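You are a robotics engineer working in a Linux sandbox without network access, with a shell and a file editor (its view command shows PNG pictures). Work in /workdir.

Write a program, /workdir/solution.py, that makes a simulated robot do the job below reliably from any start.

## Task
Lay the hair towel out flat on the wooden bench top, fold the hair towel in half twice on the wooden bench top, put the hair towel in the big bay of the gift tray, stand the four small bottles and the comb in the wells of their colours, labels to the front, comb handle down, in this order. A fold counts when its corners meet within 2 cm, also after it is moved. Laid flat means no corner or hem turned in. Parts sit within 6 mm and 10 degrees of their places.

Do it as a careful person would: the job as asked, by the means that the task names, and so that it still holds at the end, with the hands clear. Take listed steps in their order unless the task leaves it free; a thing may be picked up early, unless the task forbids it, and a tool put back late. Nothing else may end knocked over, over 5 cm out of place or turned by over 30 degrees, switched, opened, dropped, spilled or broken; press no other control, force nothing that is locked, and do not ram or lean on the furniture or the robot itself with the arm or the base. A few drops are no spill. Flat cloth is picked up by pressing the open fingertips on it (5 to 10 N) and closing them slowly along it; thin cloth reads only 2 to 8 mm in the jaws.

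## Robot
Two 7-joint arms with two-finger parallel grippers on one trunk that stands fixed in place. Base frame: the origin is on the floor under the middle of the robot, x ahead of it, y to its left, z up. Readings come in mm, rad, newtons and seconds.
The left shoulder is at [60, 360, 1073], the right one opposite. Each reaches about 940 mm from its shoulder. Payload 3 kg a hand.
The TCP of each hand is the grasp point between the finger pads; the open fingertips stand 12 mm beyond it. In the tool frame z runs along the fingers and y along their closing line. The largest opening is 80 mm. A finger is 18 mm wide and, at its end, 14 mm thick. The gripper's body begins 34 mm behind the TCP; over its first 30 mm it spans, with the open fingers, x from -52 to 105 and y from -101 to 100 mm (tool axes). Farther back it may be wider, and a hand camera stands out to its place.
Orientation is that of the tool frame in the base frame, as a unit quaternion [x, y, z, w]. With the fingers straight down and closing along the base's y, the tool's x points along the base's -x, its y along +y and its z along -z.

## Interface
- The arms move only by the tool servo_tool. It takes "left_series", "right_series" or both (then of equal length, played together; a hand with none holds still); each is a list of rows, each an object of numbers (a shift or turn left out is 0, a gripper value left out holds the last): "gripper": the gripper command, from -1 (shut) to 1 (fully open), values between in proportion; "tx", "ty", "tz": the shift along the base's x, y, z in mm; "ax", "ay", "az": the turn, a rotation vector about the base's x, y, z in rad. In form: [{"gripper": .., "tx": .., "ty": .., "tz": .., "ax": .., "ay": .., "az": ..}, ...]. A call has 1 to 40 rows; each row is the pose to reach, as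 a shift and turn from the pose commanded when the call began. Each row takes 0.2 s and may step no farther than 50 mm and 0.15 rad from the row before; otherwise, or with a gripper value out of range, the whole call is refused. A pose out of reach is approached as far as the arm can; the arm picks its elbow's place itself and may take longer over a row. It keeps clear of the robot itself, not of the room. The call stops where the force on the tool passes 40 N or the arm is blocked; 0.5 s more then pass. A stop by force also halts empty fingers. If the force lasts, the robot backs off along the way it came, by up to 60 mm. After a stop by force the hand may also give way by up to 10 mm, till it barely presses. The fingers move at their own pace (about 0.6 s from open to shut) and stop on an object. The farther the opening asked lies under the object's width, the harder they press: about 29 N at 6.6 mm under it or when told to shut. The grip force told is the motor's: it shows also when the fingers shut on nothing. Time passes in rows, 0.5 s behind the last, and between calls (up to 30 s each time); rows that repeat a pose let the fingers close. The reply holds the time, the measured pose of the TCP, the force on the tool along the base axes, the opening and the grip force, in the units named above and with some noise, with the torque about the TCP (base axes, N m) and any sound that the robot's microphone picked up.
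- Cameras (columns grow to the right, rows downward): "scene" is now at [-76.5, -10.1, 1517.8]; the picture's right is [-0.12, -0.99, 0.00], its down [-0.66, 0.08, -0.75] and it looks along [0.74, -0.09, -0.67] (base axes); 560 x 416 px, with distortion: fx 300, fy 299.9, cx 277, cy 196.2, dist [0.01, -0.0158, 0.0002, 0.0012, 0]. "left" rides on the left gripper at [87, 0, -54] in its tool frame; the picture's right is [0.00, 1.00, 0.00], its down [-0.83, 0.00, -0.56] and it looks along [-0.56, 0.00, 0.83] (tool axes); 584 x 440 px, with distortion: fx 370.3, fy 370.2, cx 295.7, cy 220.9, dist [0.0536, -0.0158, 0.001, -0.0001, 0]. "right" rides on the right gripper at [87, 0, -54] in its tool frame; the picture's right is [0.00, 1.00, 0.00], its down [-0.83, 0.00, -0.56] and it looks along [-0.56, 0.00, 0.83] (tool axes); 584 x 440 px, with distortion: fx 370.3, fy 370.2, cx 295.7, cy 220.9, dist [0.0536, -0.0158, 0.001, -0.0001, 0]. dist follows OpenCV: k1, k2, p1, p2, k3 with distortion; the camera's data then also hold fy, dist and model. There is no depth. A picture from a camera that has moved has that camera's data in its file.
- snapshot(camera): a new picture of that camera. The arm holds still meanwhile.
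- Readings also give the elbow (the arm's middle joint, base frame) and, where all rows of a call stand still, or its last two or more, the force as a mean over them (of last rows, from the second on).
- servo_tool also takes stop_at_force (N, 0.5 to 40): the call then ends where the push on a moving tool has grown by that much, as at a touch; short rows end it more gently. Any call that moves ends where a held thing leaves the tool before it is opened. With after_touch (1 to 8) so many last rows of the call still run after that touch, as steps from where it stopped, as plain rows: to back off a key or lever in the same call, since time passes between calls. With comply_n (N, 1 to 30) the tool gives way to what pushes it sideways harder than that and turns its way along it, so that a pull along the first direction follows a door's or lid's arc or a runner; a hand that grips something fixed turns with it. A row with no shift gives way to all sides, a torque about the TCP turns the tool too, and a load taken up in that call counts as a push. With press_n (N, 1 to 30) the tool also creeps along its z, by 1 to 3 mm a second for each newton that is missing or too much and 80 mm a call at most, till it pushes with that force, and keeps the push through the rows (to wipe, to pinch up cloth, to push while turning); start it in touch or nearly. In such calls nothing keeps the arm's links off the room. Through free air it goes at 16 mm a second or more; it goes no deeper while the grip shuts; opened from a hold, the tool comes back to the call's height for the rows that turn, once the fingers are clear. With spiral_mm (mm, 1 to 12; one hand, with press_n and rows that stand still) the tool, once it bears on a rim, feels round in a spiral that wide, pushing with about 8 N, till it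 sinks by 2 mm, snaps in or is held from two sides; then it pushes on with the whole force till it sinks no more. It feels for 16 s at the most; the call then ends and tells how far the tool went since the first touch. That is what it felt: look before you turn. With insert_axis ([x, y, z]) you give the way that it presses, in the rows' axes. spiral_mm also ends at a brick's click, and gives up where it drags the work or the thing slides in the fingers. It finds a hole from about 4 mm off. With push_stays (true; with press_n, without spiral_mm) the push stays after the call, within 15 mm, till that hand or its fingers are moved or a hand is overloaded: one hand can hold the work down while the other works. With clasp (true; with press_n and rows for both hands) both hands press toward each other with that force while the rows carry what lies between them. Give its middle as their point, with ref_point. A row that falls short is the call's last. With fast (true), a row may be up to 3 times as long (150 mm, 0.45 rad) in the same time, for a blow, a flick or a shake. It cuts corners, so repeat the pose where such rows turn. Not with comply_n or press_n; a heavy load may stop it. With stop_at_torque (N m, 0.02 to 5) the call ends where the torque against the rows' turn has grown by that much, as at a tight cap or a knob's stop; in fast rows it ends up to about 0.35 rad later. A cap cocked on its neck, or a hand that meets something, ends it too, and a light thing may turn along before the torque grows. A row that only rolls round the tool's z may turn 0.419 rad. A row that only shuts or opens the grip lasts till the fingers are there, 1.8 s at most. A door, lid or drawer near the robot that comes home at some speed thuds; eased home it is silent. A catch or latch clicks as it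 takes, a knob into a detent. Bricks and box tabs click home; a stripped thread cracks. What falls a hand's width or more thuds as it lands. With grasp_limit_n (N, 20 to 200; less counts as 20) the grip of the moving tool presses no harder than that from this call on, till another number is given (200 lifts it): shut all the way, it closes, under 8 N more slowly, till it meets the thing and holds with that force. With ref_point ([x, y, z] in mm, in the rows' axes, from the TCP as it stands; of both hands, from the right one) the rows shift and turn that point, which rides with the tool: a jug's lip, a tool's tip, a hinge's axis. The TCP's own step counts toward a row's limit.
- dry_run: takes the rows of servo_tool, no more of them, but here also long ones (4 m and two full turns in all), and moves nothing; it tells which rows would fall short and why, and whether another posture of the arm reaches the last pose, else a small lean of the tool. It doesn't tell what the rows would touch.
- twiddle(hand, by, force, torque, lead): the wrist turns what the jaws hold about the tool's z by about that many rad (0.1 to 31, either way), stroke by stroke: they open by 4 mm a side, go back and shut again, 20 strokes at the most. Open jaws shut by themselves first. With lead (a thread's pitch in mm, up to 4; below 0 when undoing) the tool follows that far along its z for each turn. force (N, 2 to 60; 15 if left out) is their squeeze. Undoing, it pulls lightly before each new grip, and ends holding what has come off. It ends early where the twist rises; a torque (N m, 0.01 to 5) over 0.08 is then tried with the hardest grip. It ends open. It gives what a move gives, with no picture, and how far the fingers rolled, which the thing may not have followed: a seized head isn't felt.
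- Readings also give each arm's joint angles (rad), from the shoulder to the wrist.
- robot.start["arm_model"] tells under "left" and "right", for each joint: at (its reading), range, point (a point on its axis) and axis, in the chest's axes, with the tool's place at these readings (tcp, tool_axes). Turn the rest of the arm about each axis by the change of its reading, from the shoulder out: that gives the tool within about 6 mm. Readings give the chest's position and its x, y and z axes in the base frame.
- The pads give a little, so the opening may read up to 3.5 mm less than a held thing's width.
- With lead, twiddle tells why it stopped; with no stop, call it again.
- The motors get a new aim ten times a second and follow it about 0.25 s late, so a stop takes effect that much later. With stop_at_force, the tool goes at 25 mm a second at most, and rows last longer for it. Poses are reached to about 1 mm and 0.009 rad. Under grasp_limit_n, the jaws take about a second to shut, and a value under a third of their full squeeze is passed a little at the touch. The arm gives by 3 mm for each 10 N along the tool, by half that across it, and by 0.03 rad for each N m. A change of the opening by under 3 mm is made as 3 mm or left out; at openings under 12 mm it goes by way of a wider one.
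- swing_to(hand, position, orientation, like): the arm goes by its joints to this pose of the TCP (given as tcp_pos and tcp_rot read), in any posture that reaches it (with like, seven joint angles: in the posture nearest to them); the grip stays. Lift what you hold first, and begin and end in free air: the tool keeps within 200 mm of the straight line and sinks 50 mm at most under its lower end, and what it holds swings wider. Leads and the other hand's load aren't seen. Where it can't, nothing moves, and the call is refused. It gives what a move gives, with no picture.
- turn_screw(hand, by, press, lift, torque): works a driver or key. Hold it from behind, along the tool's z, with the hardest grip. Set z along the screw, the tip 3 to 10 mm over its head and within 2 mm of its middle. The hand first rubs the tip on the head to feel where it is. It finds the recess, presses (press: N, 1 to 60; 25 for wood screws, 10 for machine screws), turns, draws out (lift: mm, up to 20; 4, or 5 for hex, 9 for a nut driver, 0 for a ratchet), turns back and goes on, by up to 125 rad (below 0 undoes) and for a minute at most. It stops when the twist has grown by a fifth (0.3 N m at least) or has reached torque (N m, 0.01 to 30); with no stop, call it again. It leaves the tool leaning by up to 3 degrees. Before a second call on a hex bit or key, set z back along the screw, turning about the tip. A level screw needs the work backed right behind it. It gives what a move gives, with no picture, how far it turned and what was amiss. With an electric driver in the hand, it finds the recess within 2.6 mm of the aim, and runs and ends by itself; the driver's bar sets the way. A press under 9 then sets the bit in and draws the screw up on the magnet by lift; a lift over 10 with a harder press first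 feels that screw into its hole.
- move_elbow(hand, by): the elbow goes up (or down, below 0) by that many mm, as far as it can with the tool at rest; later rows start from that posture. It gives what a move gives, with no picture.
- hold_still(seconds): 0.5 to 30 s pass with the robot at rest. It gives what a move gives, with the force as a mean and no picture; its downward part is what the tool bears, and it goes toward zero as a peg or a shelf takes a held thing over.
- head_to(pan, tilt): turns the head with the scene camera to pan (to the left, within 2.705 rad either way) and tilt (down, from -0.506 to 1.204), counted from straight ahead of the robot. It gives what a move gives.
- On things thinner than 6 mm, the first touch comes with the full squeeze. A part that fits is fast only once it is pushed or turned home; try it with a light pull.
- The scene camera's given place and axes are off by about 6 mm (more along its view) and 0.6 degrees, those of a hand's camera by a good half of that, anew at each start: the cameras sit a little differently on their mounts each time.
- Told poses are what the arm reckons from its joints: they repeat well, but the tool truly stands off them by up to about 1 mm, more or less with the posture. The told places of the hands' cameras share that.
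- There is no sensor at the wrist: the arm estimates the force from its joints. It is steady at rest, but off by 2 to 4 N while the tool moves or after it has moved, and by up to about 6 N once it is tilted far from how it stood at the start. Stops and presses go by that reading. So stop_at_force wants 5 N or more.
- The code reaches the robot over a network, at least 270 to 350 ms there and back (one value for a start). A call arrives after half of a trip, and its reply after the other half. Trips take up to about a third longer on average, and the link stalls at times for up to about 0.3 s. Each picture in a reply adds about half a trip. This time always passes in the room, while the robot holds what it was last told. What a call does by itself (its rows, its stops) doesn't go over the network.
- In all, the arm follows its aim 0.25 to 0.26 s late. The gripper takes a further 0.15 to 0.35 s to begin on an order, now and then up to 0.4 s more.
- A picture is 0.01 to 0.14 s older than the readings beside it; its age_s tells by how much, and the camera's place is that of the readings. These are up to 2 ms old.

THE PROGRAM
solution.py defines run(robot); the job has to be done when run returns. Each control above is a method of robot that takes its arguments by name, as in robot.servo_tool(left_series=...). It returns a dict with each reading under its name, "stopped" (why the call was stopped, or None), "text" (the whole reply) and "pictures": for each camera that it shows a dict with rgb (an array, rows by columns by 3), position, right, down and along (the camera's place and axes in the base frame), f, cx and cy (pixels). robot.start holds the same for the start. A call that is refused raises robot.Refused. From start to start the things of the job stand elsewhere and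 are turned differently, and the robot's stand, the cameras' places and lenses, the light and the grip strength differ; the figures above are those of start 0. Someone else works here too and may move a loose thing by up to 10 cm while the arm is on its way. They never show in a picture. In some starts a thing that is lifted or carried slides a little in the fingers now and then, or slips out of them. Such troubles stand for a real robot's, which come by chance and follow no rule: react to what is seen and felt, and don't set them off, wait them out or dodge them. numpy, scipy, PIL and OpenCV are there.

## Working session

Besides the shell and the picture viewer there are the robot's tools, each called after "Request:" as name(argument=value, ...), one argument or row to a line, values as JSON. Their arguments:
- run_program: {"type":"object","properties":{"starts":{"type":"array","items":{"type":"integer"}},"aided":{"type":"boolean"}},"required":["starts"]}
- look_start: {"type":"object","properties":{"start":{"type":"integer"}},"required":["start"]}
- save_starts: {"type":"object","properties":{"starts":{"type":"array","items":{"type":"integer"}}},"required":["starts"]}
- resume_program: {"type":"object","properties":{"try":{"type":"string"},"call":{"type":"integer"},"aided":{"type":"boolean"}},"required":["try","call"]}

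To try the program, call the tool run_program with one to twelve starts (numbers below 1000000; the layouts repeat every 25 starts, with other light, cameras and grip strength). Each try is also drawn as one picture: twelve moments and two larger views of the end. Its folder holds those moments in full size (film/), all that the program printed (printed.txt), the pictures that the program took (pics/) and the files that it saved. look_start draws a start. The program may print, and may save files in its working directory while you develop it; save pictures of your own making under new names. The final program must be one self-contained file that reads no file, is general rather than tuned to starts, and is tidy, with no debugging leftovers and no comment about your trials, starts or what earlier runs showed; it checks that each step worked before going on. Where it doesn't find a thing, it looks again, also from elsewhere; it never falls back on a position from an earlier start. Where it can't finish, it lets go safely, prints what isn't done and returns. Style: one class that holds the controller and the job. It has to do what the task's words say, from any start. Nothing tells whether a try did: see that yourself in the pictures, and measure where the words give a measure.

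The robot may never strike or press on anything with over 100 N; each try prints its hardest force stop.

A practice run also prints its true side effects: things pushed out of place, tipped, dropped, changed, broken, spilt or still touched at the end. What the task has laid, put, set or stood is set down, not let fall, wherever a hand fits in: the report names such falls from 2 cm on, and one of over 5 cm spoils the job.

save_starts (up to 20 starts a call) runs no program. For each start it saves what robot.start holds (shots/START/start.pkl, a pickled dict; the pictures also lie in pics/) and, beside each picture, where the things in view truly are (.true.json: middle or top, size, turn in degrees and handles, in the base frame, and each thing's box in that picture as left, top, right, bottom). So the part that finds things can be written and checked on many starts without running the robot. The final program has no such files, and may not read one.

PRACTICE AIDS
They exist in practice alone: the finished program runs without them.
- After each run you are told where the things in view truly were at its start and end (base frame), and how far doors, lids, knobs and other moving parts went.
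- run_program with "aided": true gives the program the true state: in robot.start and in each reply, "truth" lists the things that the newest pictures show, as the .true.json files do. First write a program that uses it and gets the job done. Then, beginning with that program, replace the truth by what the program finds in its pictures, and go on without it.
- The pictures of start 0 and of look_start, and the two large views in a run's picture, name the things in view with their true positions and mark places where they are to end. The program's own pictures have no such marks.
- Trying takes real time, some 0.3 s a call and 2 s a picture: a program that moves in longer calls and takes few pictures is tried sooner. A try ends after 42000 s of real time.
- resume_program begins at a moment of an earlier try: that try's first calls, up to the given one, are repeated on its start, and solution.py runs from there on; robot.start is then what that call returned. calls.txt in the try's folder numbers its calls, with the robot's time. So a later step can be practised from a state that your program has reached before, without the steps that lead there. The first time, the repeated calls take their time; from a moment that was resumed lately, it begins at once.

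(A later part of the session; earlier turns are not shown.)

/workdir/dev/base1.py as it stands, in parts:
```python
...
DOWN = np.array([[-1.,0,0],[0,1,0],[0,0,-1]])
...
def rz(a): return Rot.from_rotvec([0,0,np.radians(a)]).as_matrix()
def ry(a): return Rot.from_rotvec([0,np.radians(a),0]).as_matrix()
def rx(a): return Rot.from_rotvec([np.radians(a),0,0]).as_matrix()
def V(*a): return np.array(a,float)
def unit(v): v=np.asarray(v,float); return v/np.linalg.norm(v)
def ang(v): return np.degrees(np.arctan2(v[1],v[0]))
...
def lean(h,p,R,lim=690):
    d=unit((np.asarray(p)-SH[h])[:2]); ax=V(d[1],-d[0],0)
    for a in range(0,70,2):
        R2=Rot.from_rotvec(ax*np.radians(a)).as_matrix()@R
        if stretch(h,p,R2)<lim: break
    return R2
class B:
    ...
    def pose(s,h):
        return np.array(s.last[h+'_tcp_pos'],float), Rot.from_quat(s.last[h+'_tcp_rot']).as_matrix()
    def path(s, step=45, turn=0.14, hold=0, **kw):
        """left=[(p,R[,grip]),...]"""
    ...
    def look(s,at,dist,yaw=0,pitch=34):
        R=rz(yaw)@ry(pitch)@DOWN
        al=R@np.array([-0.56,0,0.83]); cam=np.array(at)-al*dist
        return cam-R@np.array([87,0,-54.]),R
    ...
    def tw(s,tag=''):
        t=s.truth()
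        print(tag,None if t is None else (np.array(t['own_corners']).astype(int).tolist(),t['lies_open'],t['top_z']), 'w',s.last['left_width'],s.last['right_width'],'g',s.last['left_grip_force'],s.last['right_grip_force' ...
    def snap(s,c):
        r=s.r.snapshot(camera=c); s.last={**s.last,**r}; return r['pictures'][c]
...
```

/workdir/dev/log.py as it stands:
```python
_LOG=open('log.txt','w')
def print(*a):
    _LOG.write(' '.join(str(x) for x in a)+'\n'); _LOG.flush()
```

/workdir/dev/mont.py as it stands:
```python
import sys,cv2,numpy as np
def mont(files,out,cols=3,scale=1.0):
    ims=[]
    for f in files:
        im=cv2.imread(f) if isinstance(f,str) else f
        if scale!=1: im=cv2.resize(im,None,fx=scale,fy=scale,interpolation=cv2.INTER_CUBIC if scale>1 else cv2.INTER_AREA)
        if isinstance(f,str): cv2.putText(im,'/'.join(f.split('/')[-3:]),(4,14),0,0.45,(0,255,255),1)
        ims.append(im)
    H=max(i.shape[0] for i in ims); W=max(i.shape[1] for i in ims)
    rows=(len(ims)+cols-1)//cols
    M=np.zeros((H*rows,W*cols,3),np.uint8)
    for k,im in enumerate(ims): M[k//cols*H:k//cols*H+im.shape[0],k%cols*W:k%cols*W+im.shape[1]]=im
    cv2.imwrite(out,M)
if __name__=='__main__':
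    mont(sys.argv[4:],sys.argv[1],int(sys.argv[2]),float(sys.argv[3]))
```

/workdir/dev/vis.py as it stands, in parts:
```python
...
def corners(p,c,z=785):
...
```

View /tmp/a.png

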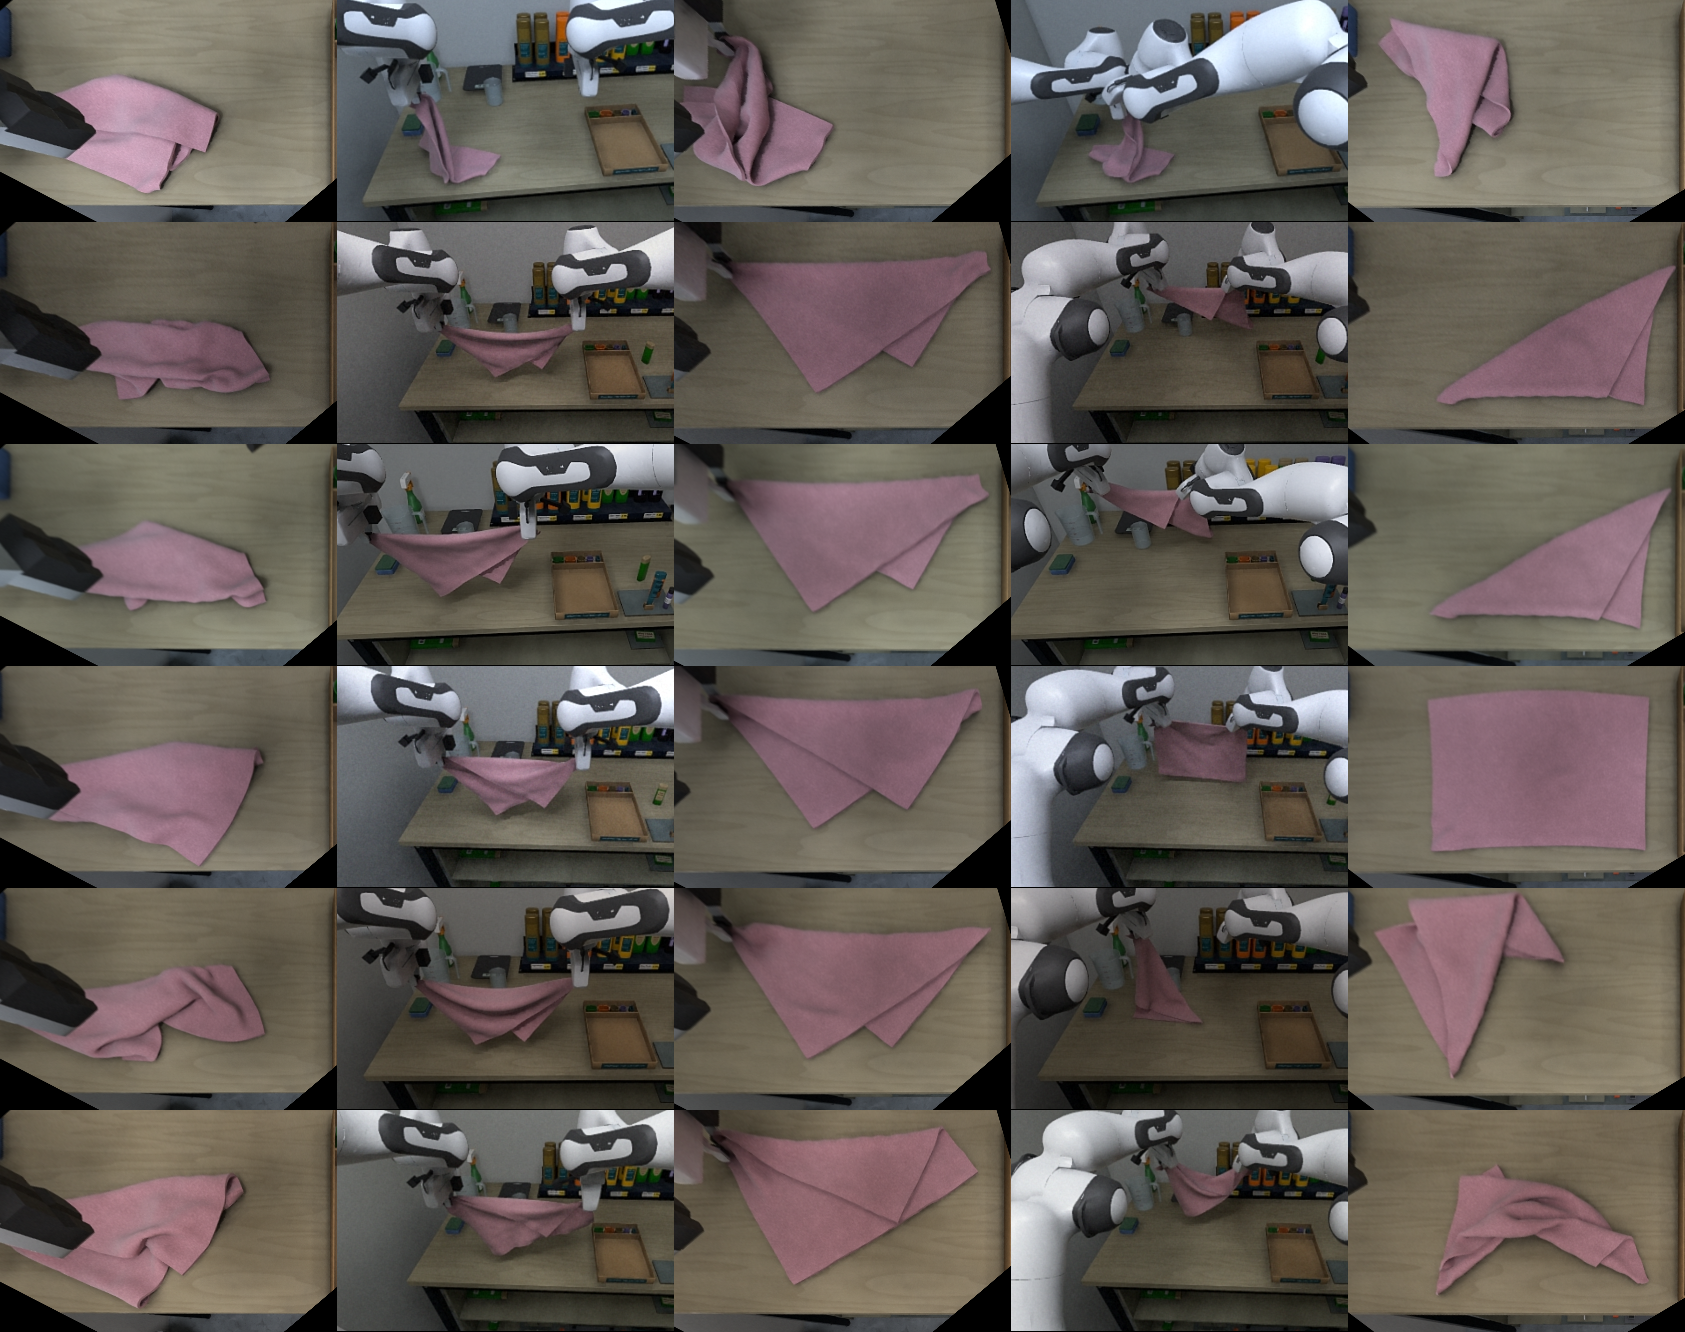

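```bash
cd /workdir; cat > dev/exp2.py <<'E'
def run(robot):
    b=B(robot); b.y0=-150
    b.snap('scene')
    print(b.corners())
    for var in ['lim30','lim60','direct','lim20','slow']:
        c=b.corners()
        tg={}
        for h,i in (('left',2),('right',3)):
            d=unit((unit(c[(i+1)%4]-c[i])+unit(c[(i-1)%4]-c[i]))[:2]); xy=c[i][:2]+d*30
            tg[h]=(xy,rz(ang(d))@DOWN)
        b.path(**{h:[(V(xy[0],xy[1],850),R,50),(V(xy[0],xy[1],800),R,50)] for h,(xy,R) in tg.items()})
        kw={'grasp_limit_n':int(var[3:])} if var.startswith('lim') else {'grasp_limit_n':200}
        rows=[{'gripper':0.25}]*3+([{'gripper':-1}]*3 if var!='slow' else [{'gripper':g,'tx':0.01*i} for i,g in enumerate(np.linspace(0.1,-1,10))])
        t=b.last['t']
        b.last=robot.servo_tool(left_series=rows,right_series=rows,press_n=7,**kw)
        print('=====',var,'dt',b.last['t']-t,b.last['text'].split('\n')[0]); b.tw()
        b.path(**{h:(b.pose(h)[0]+[0,0,60],None) for h in tg}); b.tw()
        b.snap('left')
        b.path(**{h:[(b.pose(h)[0]+[0,0,-54],None),(None,None,45),(b.pose(h)[0],None,45)] for h in tg})
        b.snap('scene')
E
cat dev/log.py dev/base1.py dev/vis.py dev/exp2.py > solution.py
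```

```text
(no output)
```

Request:
resume_program(
  try="010_start13",
  call=30,
  aided=true,
)

```text
start 13: the program ran to its end; ended at 139 s after 31 calls; force stops 0; side effects: none; picture: runs/011_start13/film.png
truly, at the start (base frame, mm): hair towel middle [658.0, 52.0, 803.0], its own corners [[772.0, 98.0, 783.0], [638.0, 38.0, 785.0], [567.0, 146.0, 784.0], [727.0, -64.0, 784.0]], 24% lying open; wooden bench top top [770.0, -150.0, 780.0], turned -90.0 degrees; big bay of the gift tray top [667.0, -240.0, 784.0], turned -90.0 degrees; mini shampoo middle [763.0, -448.0, 833.0], turned -107.0 degrees; mini conditioner middle [628.0, -495.0, 841.0], turned -105.0 degrees; hair oil middle [604.0, -593.0, 821.0], turned -2.0 degrees; hair serum middle [568.0, -515.0, 833.0], turned -90.0 degrees; comb middle [568.0, -459.0, 855.0], turned -90.0 degrees; kit board middle [600.0, -455.0, 795.0], turned -90.0 degrees; gift tray middle [705.0, -240.0, 798.0], turned -90.0 degrees
truly, at the end (base frame, mm): hair towel middle [646.0, 122.0, 783.0], its own corners [[779.0, -86.0, 783.0], [784.0, 330.0, 783.0], [507.0, 325.0, 786.0], [500.0, -83.0, 783.0]], 96% lying open; big bay of the gift tray top [667.0, -240.0, 784.0], turned -90.0 degrees; mini shampoo middle [763.0, -448.0, 833.0], turned -107.0 degrees; mini conditioner middle [628.0, -495.0, 841.0], turned -105.0 degrees; hair oil middle [604.0, -593.0, 821.0], turned -2.0 degrees; hair serum middle [568.0, -515.0, 833.0], turned -90.0 degrees; comb middle [568.0, -459.0, 855.0], turned -90.0 degrees; gift tray middle [705.0, -240.0, 798.0], turned -90.0 degrees; kit board middle [600.0, -455.0, 795.0], turned -90.0 degrees
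```

```bash
cd /workdir; d=$(ls -d runs/* | tail -1); echo $d; grep -v "^mv" $d/log.txt | cut -c1-170
```

```text
runs/011_start13
[[840. -82. 783.]
 [837. 336. 783.]
 [551. 329. 786.]
 [551. -74. 784.]]
===== lim30 dt 3.8999999999999915 t: 89.6
 ([[830, -82, 783], [832, 335, 783], [555, 328, 802], [553, -67, 798]], 0.9, 802.0) w 4.7 4.2 g 34.6 37.9 F [-0.6, -1.5, 7.4] [-0.2, 2.0, 7.3]
 ([[818, -83, 783], [822, 333, 783], [554, 328, 858], [552, -67, 854]], 0.86, 858.0) w 4.7 4.1 g 34.3 37.5 F [0.6, -3.3, -3.7] [-0.2, 4.1, -2.1]
===== lim60 dt 4.099999999999994 t: 99.8
 ([[819, -83, 783], [822, 333, 783], [548, 324, 802], [546, -73, 799]], 0.89, 802.0) w 4.5 4.0 g 39.6 40.1 F [-2.3, -2.4, 6.9] [-0.7, 4.1, 6.1]
 ([[809, -84, 783], [816, 331, 783], [548, 324, 858], [545, -73, 855]], 0.86, 858.0) w 4.5 4.0 g 39.9 40.2 F [2.0, -4.4, -0.2] [0.2, 4.4, -0.5]
===== direct dt 4.599999999999994 t: 111.3
 ([[809, -84, 783], [816, 331, 783], [540, 321, 802], [537, -76, 797]], 0.89, 802.0) w 4.6 3.9 g 39.7 40.2 F [2.3, -2.5, 8.0] [-3.6, 1.6, 8.6]
 ([[803, -84, 783], [806, 331, 783], [539, 321, 858], [536, -76, 853]], 0.86, 858.0) w 4.5 3.9 g 40.1 40.2 F [0.6, -4.7, -1.1] [-0.8, 5.4, -0.7]
===== lim20 dt 4.699999999999989 t: 122.1
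 ([[801, -85, 783], [807, 331, 783], [528, 320, 802], [527, -75, 798]], 0.89, 802.0) w 5.1 4.5 g 21.4 21.4 F [-0.3, -2.8, 6.8] [-0.9, 4.0, 6.0]
 ([[792, -85, 783], [795, 331, 783], [526, 320, 858], [527, -76, 853]], 0.86, 858.0) w 5.1 4.5 g 21.0 20.7 F [-1.0, -5.9, -1.8] [-0.5, 4.5, -1.4]
===== slow dt 5.800000000000011 t: 133.9
 ([[791, -86, 783], [795, 331, 783], [517, 322, 801], [517, -76, 798]], 0.9, 802.0) w 4.5 4.0 g 39.8 39.9 F [-0.7, -5.2, 7.9] [0.3, 4.9, 9.0]
 ([[779, -86, 783], [784, 330, 783], [516, 322, 857], [516, -77, 854]], 0.85, 857.0) w 4.5 4.0 g 40.2 40.0 F [1.7, -5.3, -2.1] [0.4, 6.5, -1.6]
```

```bash
cd /workdir; cat > dev/exp3.py <<'E'
def shut(b,hands,op,shift={},press=7):
    a={}
    for h in hands:
        s=shift.get(h,V(0,0))
        a[h+'_series']=[{'gripper':op/40-1}]*3+[{'gripper':-1,'tx':s[0]*f,'ty':s[1]*f} for f in (0.01,.1,.3,.5,.7,.9,1,1)]
    b.last=b.r.servo_tool(**a,press_n=press,grasp_limit_n=60); b.tw('shut')
def top(b):
    b.path(left=([500,b.y0+620,1050],DOWN,80),right=b.look([690,b.y0+270,780],450,30,0)+(80,))
    b.snap('right'); b.tw('top')
    c=b.corners(); print('gaps',[[round(np.linalg.norm(c[i,:2]-c[j,:2])) for j in range(i)] for i in range(4)])
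def fold1(b,var):
    c=b.corners()[:,:2]
    far={'left':c[1],'right':c[0]}; near={'left':c[2],'right':c[3]}
    sg={'left':-1,'right':1}
    P={h:far[h]+V(-21,21*sg[h]) for h in far}
    R={h:lean(h,V(*P[h],795),rz(-45*sg[h])@DOWN) for h in far}
    b.path(**{h:[(V(*P[h],880),R[h],50),(V(*P[h],800),R[h],50)] for h in far})
    shut(b,far,50,{h:V(0,8*sg[h]) for h in far})
    W={}
    for h in far:
        p0=b.pose(h)[0]; e=V(*(near[h]+V(var['dx'],27*sg[h])),var['z'])
        R1=ry(-var['pitch'])@rz(var['yaw']*sg[h])@DOWN
        w=[]
        for f in np.linspace(0,1,9)[1:]:
            s=(1-np.cos(np.pi*f))/2
            w.append((p0+(e-p0)*s+V(0,0,95*np.sin(np.pi*f)),Rot.from_rotvec(Rot.from_matrix(R1@R[h].T).as_rotvec()*f).as_matrix()@R[h]))
        W[h]=w
    b.path(**W,step=30,hold=1); b.tw('over'); b.snap('left'); b.snap('scene')
    b.path(**{h:(None,None,50) for h in far},hold=1); b.tw('open'); b.snap('left')
    b.path(**{h:(b.pose(h)[0]+V(-25,0,70),None) for h in far}); b.tw('up')
def run(robot):
    b=B(robot); b.y0=-150
    b.snap('scene')
    fold1(b,dict(dx=15,z=808,pitch=10,yaw=-45))
    top(b)
    c=b.corners()[:,:2]
    xm=c[:,0].mean()+72; yr=(c[0,1]+c[3,1])/2; yl=(c[1,1]+c[2,1])/2
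    b.path(right=([450,-350,1100],DOWN))
    R=rz(-90)@DOWN
    b.path(left=[(V(xm,yr+22,900),R,70),(V(xm,yr+22,808),R,70)])
    shut(b,['left'],70)
    p0=b.pose('left')[0]; e=V(xm,yl-15,818)
    w=[(p0+(e-p0)*(1-np.cos(np.pi*f))/2+V(0,0,130*np.sin(np.pi*f)),rx(-20*f)@R) for f in np.linspace(0,1,9)[1:]]
    b.path(left=w[:3],step=30); b.tw('mid'); b.snap('scene');b.snap('left')
    b.path(left=w[3:],step=30); b.tw('over'); b.snap('left')
    b.path(left=[(None,None,60),(e+V(0,25,70),None)])
    top(b)
E
cat dev/log.py dev/base1.py dev/vis.py dev/exp3.py > solution.py
cat > dev/last.sh <<'E'
cd /workdir; d=$(ls -d runs/* | tail -1); echo $d; grep -v "^mv" $d/log.txt | cut -c1-${1:-150}; grep "^mv.*\[(" $d/log.txt | head -5; cat $d/printed.txt | tail -5
python3 dev/mont.py /tmp/a.png ${2:-4} ${3:-0.7} $(ls $d/pics/*.png | grep -v "/000_")
E
```

```text
(no output)
```

Request:
resume_program(
  try="010_start13",
  call=30,
  aided=true,
)

```text
start 13: the program ran to its end; ended at 128 s after 22 calls; force stops 0; side effects: none; picture: runs/012_start13/film.png
truly, at the start (base frame, mm): hair towel middle [658.0, 52.0, 803.0], its own corners [[772.0, 98.0, 783.0], [638.0, 38.0, 785.0], [567.0, 146.0, 784.0], [727.0, -64.0, 784.0]], 24% lying open; wooden bench top top [770.0, -150.0, 780.0], turned -90.0 degrees; big bay of the gift tray top [667.0, -240.0, 784.0], turned -90.0 degrees; mini shampoo middle [763.0, -448.0, 833.0], turned -107.0 degrees; mini conditioner middle [628.0, -495.0, 841.0], turned -105.0 degrees; hair oil middle [604.0, -593.0, 821.0], turned -2.0 degrees; hair serum middle [568.0, -515.0, 833.0], turned -90.0 degrees; comb middle [568.0, -459.0, 855.0], turned -90.0 degrees; kit board middle [600.0, -455.0,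 795.0], turned -90.0 degrees; gift tray middle [705.0, -240.0, 798.0], turned -90.0 degrees
truly, at the end (base frame, mm): hair towel middle [660.0, 245.0, 798.0], its own corners [[712.0, 210.0, 812.0], [549.0, 309.0, 810.0], [557.0, 331.0, 785.0], [735.0, 174.0, 786.0]], 27% lying open; wooden bench top top [770.0, -150.0, 780.0], turned -90.0 degrees; big bay of the gift tray top [667.0, -240.0, 784.0], turned -90.0 degrees; mini shampoo middle [763.0, -448.0, 833.0], turned -107.0 degrees; mini conditioner middle [628.0, -495.0, 841.0], turned -105.0 degrees; hair oil middle [604.0, -593.0, 821.0], turned -2.0 degrees; hair serum middle [568.0, -515.0, 833.0], turned -90.0 degrees; comb middle [568.0, -459.0, 855.0], turned -90.0 degrees; sponge middle [850.0, 520.0, 796.0]
truly, parts that move: kitchen scale tare button slides from 0 (shut) to 2 (open) mm: -0 at the start, -0 to -0 on the way, -0 at the end; flip lid turns from 0 (shut) to 165 (open) degrees: 0 at the start, 0 to 0 on the way, 0 at the end; flip lid turns from 0 (shut) to 165 (open) degrees: 0 at the start, 0 to 0 on the way, 0 at the end
```

```bash
cd /workdir; bash dev/last.sh; ls runs/012_start13/pics | head -40 | tr '\n' ' '
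```

```text
runs/012_start13
shut ([[854, -60, 783], [833, 330, 798], [560, 339, 784], [560, -79, 783]], 0.95, 798.0) w 3.6 0.0 g 40.0 27.5 F [-0.7, 3.6, 7.5] [0.0, -4.0, 6.1]
over ([[839, 27, 783], [579, 323, 809], [559, 339, 786], [570, -80, 783]], 0.63, 809.0) w 3.4 0.0 g 40.0 28.0 F [0.4, 0.0, 2.1] [-0.5, 0.1, -0.4]
open ([[839, 27, 783], [573, 304, 813], [560, 321, 785], [570, -80, 783]], 0.63, 813.0) w 50.0 50.4 g 0.1 0.0 F [0.2, 0.2, -1.4] [-0.6, -0.5, -1.0]
up ([[839, 27, 783], [553, 311, 810], [559, 330, 785], [570, -80, 783]], 0.63, 812.0) w 50.0 50.4 g 0.0 0.0 F [0.7, 1.0, -3.1] [-0.4, -2.4, -0.6]
top ([[839, 27, 783], [553, 311, 810], [559, 330, 785], [570, -80, 783]], 0.63, 812.0) w 80.0 80.0 g 0.0 0.0 F [0.4, -0.5, -1.4] [-2.1, -0.6, -1.1]
gaps [[], [403], [413, 20], [289, 391, 410]]
shut ([[819, 10, 783], [554, 311, 810], [559, 330, 785], [567, -80, 783]], 0.61, 811.0) w 3.9 80.0 g 39.9 0.0 F [-0.6, 3.3, 7.1] [-0.4, 0.0, -0.8]
mid ([[707, 55, 795], [554, 311, 810], [559, 330, 785], [708, 0, 783]], 0.39, 917.0) w 3.9 80.0 g 40.6 0.0 F [0.7, 1.2, -2.1] [-0.6, -1.5, -1.3]
over ([[717, 208, 810], [551, 310, 809], [559, 330, 785], [738, 171, 783]], 0.25, 841.0) w 3.9 80.0 g 39.3 0.0 F [0.1, 1.2, 0.0] [0.6, -3.2, -1.9]
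top ([[712, 210, 812], [549, 309, 810], [557, 331, 785], [735, 174, 786]], 0.27, 832.0) w 79.8 80.0 g 0.0 0.1 F [0.8, 1.3, -1.7] [-1.0, -0.8, -1.9]
gaps [[], [191], [197, 23], [43, 230, 237]]
042_right.json 042_right.png 043_scene.json 043_scene.png 048_left.json 048_left.png 049_scene.json 049_scene.png 051_left.json 051_left.png 055_right.json 055_right.png 062_scene.json 062_scene.png 063_left.json 063_left.png 065_left.json 065_left.png 069_right.json 069_right.png 
```

```bash
cd /workdir && ls && ls runs && cat dev/log.py dev/base1.py dev/vis.py dev/exp3.py dev/last.sh
```

```text
dev
pics
runs
shots
solution.py
start0
002_start1
004_start1
005_start1
006_start1
007_start1
008_start0
008_start1
008_start13
008_start3
009_start0
009_start1
009_start13
009_start3
009_start5
009_start6
010_start0
010_start1
010_start13
010_start3
010_start5
010_start6
011_start13
012_start13
_LOG=open('log.txt','w')
def print(*a):
    _LOG.write(' '.join(str(x) for x in a)+'\n'); _LOG.flush()
import numpy as np, time, cv2
from scipy.spatial.transform import Rotation as Rot
DOWN = np.array([[-1.,0,0],[0,1,0],[0,0,-1]])
SH={'left':np.array([60,360,1073.]),'right':np.array([60,-360,1073.])}
def rz(a): return Rot.from_rotvec([0,0,np.radians(a)]).as_matrix()
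def ry(a): return Rot.from_rotvec([0,np.radians(a),0]).as_matrix()
def rx(a): return Rot.from_rotvec([np.radians(a),0,0]).as_matrix()
def V(*a): return np.array(a,float)
def unit(v): v=np.asarray(v,float); return v/np.linalg.norm(v)
def ang(v): return np.degrees(np.arctan2(v[1],v[0]))
def wrap(a,c=0,per=360): return (a-c+per/2)%per-per/2+c
def stretch(h,p,R):
    z=R[:,2]; q=np.asarray(p)-207*z-SH[h]; qz=q@z
    return np.hypot(np.linalg.norm(q-qz*z)-88,qz)
def lean(h,p,R,lim=690):
    d=unit((np.asarray(p)-SH[h])[:2]); ax=V(d[1],-d[0],0)
    for a in range(0,70,2):
        R2=Rot.from_rotvec(ax*np.radians(a)).as_matrix()@R
        if stretch(h,p,R2)<lim: break
    return R2
class B:
    def __init__(s, robot):
        s.r=robot; s.last=dict(robot.start); s.t0=time.time()
    def pose(s,h):
        return np.array(s.last[h+'_tcp_pos'],float), Rot.from_quat(s.last[h+'_tcp_rot']).as_matrix()
    def path(s, step=45, turn=0.14, hold=0, **kw):
        """left=[(p,R[,grip]),...]"""
        tg={h:kw.pop(h) for h in ('left','right') if h in kw}
        tg={h:(w if isinstance(w,list) else [w]) for h,w in tg.items()}
        cur={h:s.pose(h) for h in tg}; out={h:[] for h in tg}
        for k in range(len(next(iter(tg.values())))):
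            d={}; n=1
            for h in tg:
                w=tg[h][k]; p0,R0=cur[h]
                p=p0 if w[0] is None else np.array(w[0],float); R=R0 if w[1] is None else w[1]
                d[h]=(p0,R0,p-p0,Rot.from_matrix(R@R0.T).as_rotvec(),w[2] if len(w)>2 else None); cur[h]=(p,R)
                n=max(n,int(np.ceil(np.linalg.norm(d[h][2])/step)),int(np.ceil(np.linalg.norm(d[h][3])/turn)))
            for h,(p0,R0,t,a,g) in d.items():
                for i in range(1,n+1): out[h].append((p0+t*i/n,Rot.from_rotvec(a*i/n).as_matrix()@R0,g))
        for h in out: out[h]+=[out[h][-1]]*hold
        N=len(next(iter(out.values()))); base={h:s.pose(h) for h in tg}
        i=0
        while i<N:
            j=min(N,i+40)
            for h in out:
                for k in range(i,j):
                    if np.linalg.norm(Rot.from_matrix(out[h][k][1]@base[h][1].T).as_rotvec())>2.8: j=min(j,k); break
            args={}
            for h in out:
                rows=[]
                for p,R,g in out[h][i:j]:
                    row=dict(zip(['tx','ty','tz','ax','ay','az'],map(float,np.r_[p-base[h][0],Rot.from_matrix(R@base[h][1].T).as_rotvec()])))
                    if g is not None: row['gripper']=float(g/40-1)
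                    rows.append(row)
                args[h+'_series']=rows; base[h]=out[h][j-1][:2]
            s.last=s.r.servo_tool(**args,**kw); i=j
            if s.last['stopped']: break
        err={h:(round(float(np.linalg.norm(s.pose(h)[0]-cur[h][0]))),round(float(np.degrees(Rot.from_matrix(s.pose(h)[1]@cur[h][1].T).magnitude())))) for h in tg}
        print('mv',{h[0]:np.round(s.pose(h)[0]).astype(int).tolist() for h in tg},[e for e in err.values() if e[0]>4 or e[1]>2] or '',s.last['stopped'] or '','t',s.last['t'],'w',s.last['left_width'],s.last['right_width'],'wall %.0f'%(time.time()-s.t0))
        return s.last
    def look(s,at,dist,yaw=0,pitch=34):
        R=rz(yaw)@ry(pitch)@DOWN
        al=R@np.array([-0.56,0,0.83]); cam=np.array(at)-al*dist
        return cam-R@np.array([87,0,-54.]),R
    def truth(s,name='hair towel'):
        for t in s.last['truth']:
            if t['name']==name: return t
    def corners(s): return np.array(s.truth()['own_corners'])
    def tw(s,tag=''):
        t=s.truth()
        print(tag,None if t is None else (np.array(t['own_corners']).astype(int).tolist(),t['lies_open'],t['top_z']), 'w',s.last['left_width'],s.last['right_width'],'g',s.last['left_grip_force'],s.last['right_grip_force'],'F',s.last['left_ft_force'],s.last['right_ft_force'])
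    def snap(s,c):
        r=s.r.snapshot(camera=c); s.last={**s.last,**r}; return r['pictures'][c]
    def close(s,hands,op,press=7,n=6):
        g=op/40-1
        rows=[{'gripper':g}]*3+[{'gripper':g+(-1-g)*(i+1)/n} for i in range(n)]+[{'gripper':-1}]*2
        s.last=s.r.servo_tool(**{h+'_series':rows for h in hands},press_n=press)
        print('close',[(np.round(s.pose(h)[0],1).tolist(),s.last[h+'_width'],s.last[h+'_grip_force']) for h in hands],s.last['stopped'] or '','t',s.last['t'],'wall %.0f'%(time.time()-s.t0))
    def pinch(s,op=50,press=7,z=795,n=6,**tg):
        s.path(**{h:[(V(xy[0],xy[1],z+70),R,op),(V(xy[0],xy[1],z+6),R,op)] for h,(xy,R) in tg.items()})
        s.close(list(tg),op,press,n)
def which(robot):
    import pickle,glob
    for f in glob.glob('/workdir/shots/*/start.pkl'):
        d=pickle.load(open(f,'rb'))
        if d['left_tcp_pos']==list(robot.start['left_tcp_pos']): return int(f.split('/')[-2])
import numpy as np, cv2
def project(p,X):
    R=np.array([p['right'],p['down'],p['along']]); c=(np.asarray(X,float)-p['position'])@R.T
    z=np.maximum(c[...,2],1e-3); x=c[...,0]/z; y=c[...,1]/z; k1,k2,p1,p2,k3=p['dist']; r2=np.minimum(x*x+y*y,2.5); f=1+k1*r2+k2*r2*r2+k3*r2**3
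    return np.stack([p['f']*(x*f+2*p1*x*y+p2*(r2+2*x*x))+p['cx'],p['fy']*(y*f+p1*(r2+2*y*y)+2*p2*x*y)+p['cy']],-1)
def plan_view(p,img,lo,hi,z):
    X,Y=np.meshgrid(np.arange(lo[0],hi[0]),np.arange(lo[1],hi[1]),indexing='ij')
    uv=project(p,np.stack([X,Y,np.full(X.shape,z)],-1)).astype(np.float32)
    return cv2.remap(img,uv[...,0],uv[...,1],cv2.INTER_LINEAR)
def chroma(p,s=0.8):
    L=np.log(cv2.GaussianBlur(p['rgb'].astype(np.float32),(0,0),s)+4)
    return L[...,0]-L[...,1],L[...,2]-L[...,1],L[...,1]
def pinkness(p):
    a,b,_=chroma(p)
    return np.minimum.reduce([a+0.65*b-0.15,b+0.12,0.75*a+0.14-b]).astype(np.float32)
def outline(p,lo,hi,z=785):
    m=(plan_view(p,pinkness(p),lo,hi,z)>0).astype(np.uint8)
    m=cv2.morphologyEx(m,cv2.MORPH_CLOSE,np.ones((3,3),np.uint8))
    cs,_=cv2.findContours(m,cv2.RETR_EXTERNAL,cv2.CHAIN_APPROX_NONE)
    c=max(cs,key=cv2.contourArea)[:,0,::-1].astype(float)+lo
    from scipy.ndimage import gaussian_filter1d
    c=gaussian_filter1d(c,1.0,axis=0,mode='wrap')
    s=np.r_[0,np.cumsum(np.linalg.norm(np.diff(np.vstack([c,c[:1]]),axis=0),axis=1))]
    t=np.arange(0,s[-1],1.0); c=np.vstack([c,c[:1]])
    c=np.stack([np.interp(t,s,c[:,0]),np.interp(t,s,c[:,1])],1)
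    if np.sum(c[:,0]*np.roll(c[:,1],-1)-c[:,1]*np.roll(c[:,0],-1))<0: c=c[::-1]
    return c
def cross(a,b): return a[...,0]*b[...,1]-a[...,1]*b[...,0]
def corners(p,c,z=785):
    n=len(c); u=c-np.roll(c,14,0); v=np.roll(c,-14,0)-c
    turn=np.degrees(np.arctan2(cross(u,v),(u*v).sum(1)))
    from scipy.ndimage import maximum_filter1d
    out=[]
    L=chroma(p,1.3)[2]
    for i in np.flatnonzero((turn>40)&(turn==maximum_filter1d(turn,25,mode='wrap'))):
        ls=[]
        for sg in (-1,1):
            q=c[(i+sg*np.arange(5,42))%n]; m=q.mean(0); d=np.linalg.svd(q-m,full_matrices=False)[2][0]
            d=d*np.sign(d@(m-c[i])); ls.append((m,d,np.abs(cross(q-m,d)).max()))
        (m1,d1,e1),(m2,d2,e2)=ls
        a=np.degrees(np.arccos(np.clip(d1@d2,-1,1)))
        if not 30<a<140: continue
        tip=m1+d1*cross(m2-m1,d2)/cross(d1,d2)
        blunt=np.linalg.norm(c[(i+np.arange(-8,9))%n]-tip,axis=1).min()
        g=np.array([(s,t) for s in range(7,48,3) for t in range(7,48,3) if s+t<62],float)
        P=tip+g[:,:1]*d1+g[:,1:]*d2
        uv=project(p,np.c_[P,np.full(len(P),z)]).astype(np.float32)
        val=cv2.remap(L,uv[:,:1].copy(),uv[:,1:].copy(),cv2.INTER_LINEAR)[:,0]
        rough=val.std()
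        cost=((a-88)/12)**2+(max(e1,e2)/2.5)**2+(blunt/4)**2+(rough/0.06)**2
        out.append(dict(tip=tip,into=(d1+d2)/np.linalg.norm(d1+d2),angle=a,bent=max(e1,e2),blunt=blunt,rough=rough,cost=cost))
    return sorted(out,key=lambda k:k['cost'])
def draw(p,lo,hi,truth=None):
    c=outline(p,lo,hi); ks=corners(p,c)
    im=plan_view(p,p['rgb'],lo,hi,785)[::-1,::-1,::-1].copy()
    px=lambda q:(int(round(hi[1]-1-q[1])),int(round(hi[0]-1-q[0])))
    for q in c[::2]: cv2.circle(im,px(q),0,(0,255,0))
    for k in ks:
        cv2.line(im,px(k['tip']),px(k['tip']+30*k['into']),(255,255,0)); cv2.putText(im,'%.1f'%k['cost'],px(k['tip']-12*k['into']+[-4,12]),0,0.4,(255,255,255))
    if truth is not None:
        for q in truth: cv2.circle(im,px(q),3,(0,255,255))
    return im,ks
def shut(b,hands,op,shift={},press=7):
    a={}
    for h in hands:
        s=shift.get(h,V(0,0))
        a[h+'_series']=[{'gripper':op/40-1}]*3+[{'gripper':-1,'tx':s[0]*f,'ty':s[1]*f} for f in (0.01,.1,.3,.5,.7,.9,1,1)]
    b.last=b.r.servo_tool(**a,press_n=press,grasp_limit_n=60); b.tw('shut')
def top(b):
    b.path(left=([500,b.y0+620,1050],DOWN,80),right=b.look([690,b.y0+270,780],450,30,0)+(80,))
    b.snap('right'); b.tw('top')
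    c=b.corners(); print('gaps',[[round(np.linalg.norm(c[i,:2]-c[j,:2])) for j in range(i)] for i in range(4)])
def fold1(b,var):
    c=b.corners()[:,:2]
    far={'left':c[1],'right':c[0]}; near={'left':c[2],'right':c[3]}
    sg={'left':-1,'right':1}
    P={h:far[h]+V(-21,21*sg[h]) for h in far}
    R={h:lean(h,V(*P[h],795),rz(-45*sg[h])@DOWN) for h in far}
    b.path(**{h:[(V(*P[h],880),R[h],50),(V(*P[h],800),R[h],50)] for h in far})
    shut(b,far,50,{h:V(0,8*sg[h]) for h in far})
    W={}
    for h in far:
        p0=b.pose(h)[0]; e=V(*(near[h]+V(var['dx'],27*sg[h])),var['z'])
        R1=ry(-var['pitch'])@rz(var['yaw']*sg[h])@DOWN
        w=[]
        for f in np.linspace(0,1,9)[1:]:
            s=(1-np.cos(np.pi*f))/2
            w.append((p0+(e-p0)*s+V(0,0,95*np.sin(np.pi*f)),Rot.from_rotvec(Rot.from_matrix(R1@R[h].T).as_rotvec()*f).as_matrix()@R[h]))
        W[h]=w
    b.path(**W,step=30,hold=1); b.tw('over'); b.snap('left'); b.snap('scene')
    b.path(**{h:(None,None,50) for h in far},hold=1); b.tw('open'); b.snap('left')
    b.path(**{h:(b.pose(h)[0]+V(-25,0,70),None) for h in far}); b.tw('up')
def run(robot):
    b=B(robot); b.y0=-150
    b.snap('scene')
    fold1(b,dict(dx=15,z=808,pitch=10,yaw=-45))
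    top(b)
    c=b.corners()[:,:2]
    xm=c[:,0].mean()+72; yr=(c[0,1]+c[3,1])/2; yl=(c[1,1]+c[2,1])/2
    b.path(right=([450,-350,1100],DOWN))
    R=rz(-90)@DOWN
    b.path(left=[(V(xm,yr+22,900),R,70),(V(xm,yr+22,808),R,70)])
    shut(b,['left'],70)
    p0=b.pose('left')[0]; e=V(xm,yl-15,818)
    w=[(p0+(e-p0)*(1-np.cos(np.pi*f))/2+V(0,0,130*np.sin(np.pi*f)),rx(-20*f)@R) for f in np.linspace(0,1,9)[1:]]
    b.path(left=w[:3],step=30); b.tw('mid'); b.snap('scene');b.snap('left')
    b.path(left=w[3:],step=30); b.tw('over'); b.snap('left')
    b.path(left=[(None,None,60),(e+V(0,25,70),None)])
    top(b)
cd /workdir; d=$(ls -d runs/* | tail -1); echo $d; grep -v "^mv" $d/log.txt | cut -c1-${1:-150}; grep "^mv.*\[(" $d/log.txt | head -5; cat $d/printed.txt | tail -5
python3 dev/mont.py /tmp/a.png ${2:-4} ${3:-0.7} $(ls $d/pics/*.png | grep -v "/000_")
```

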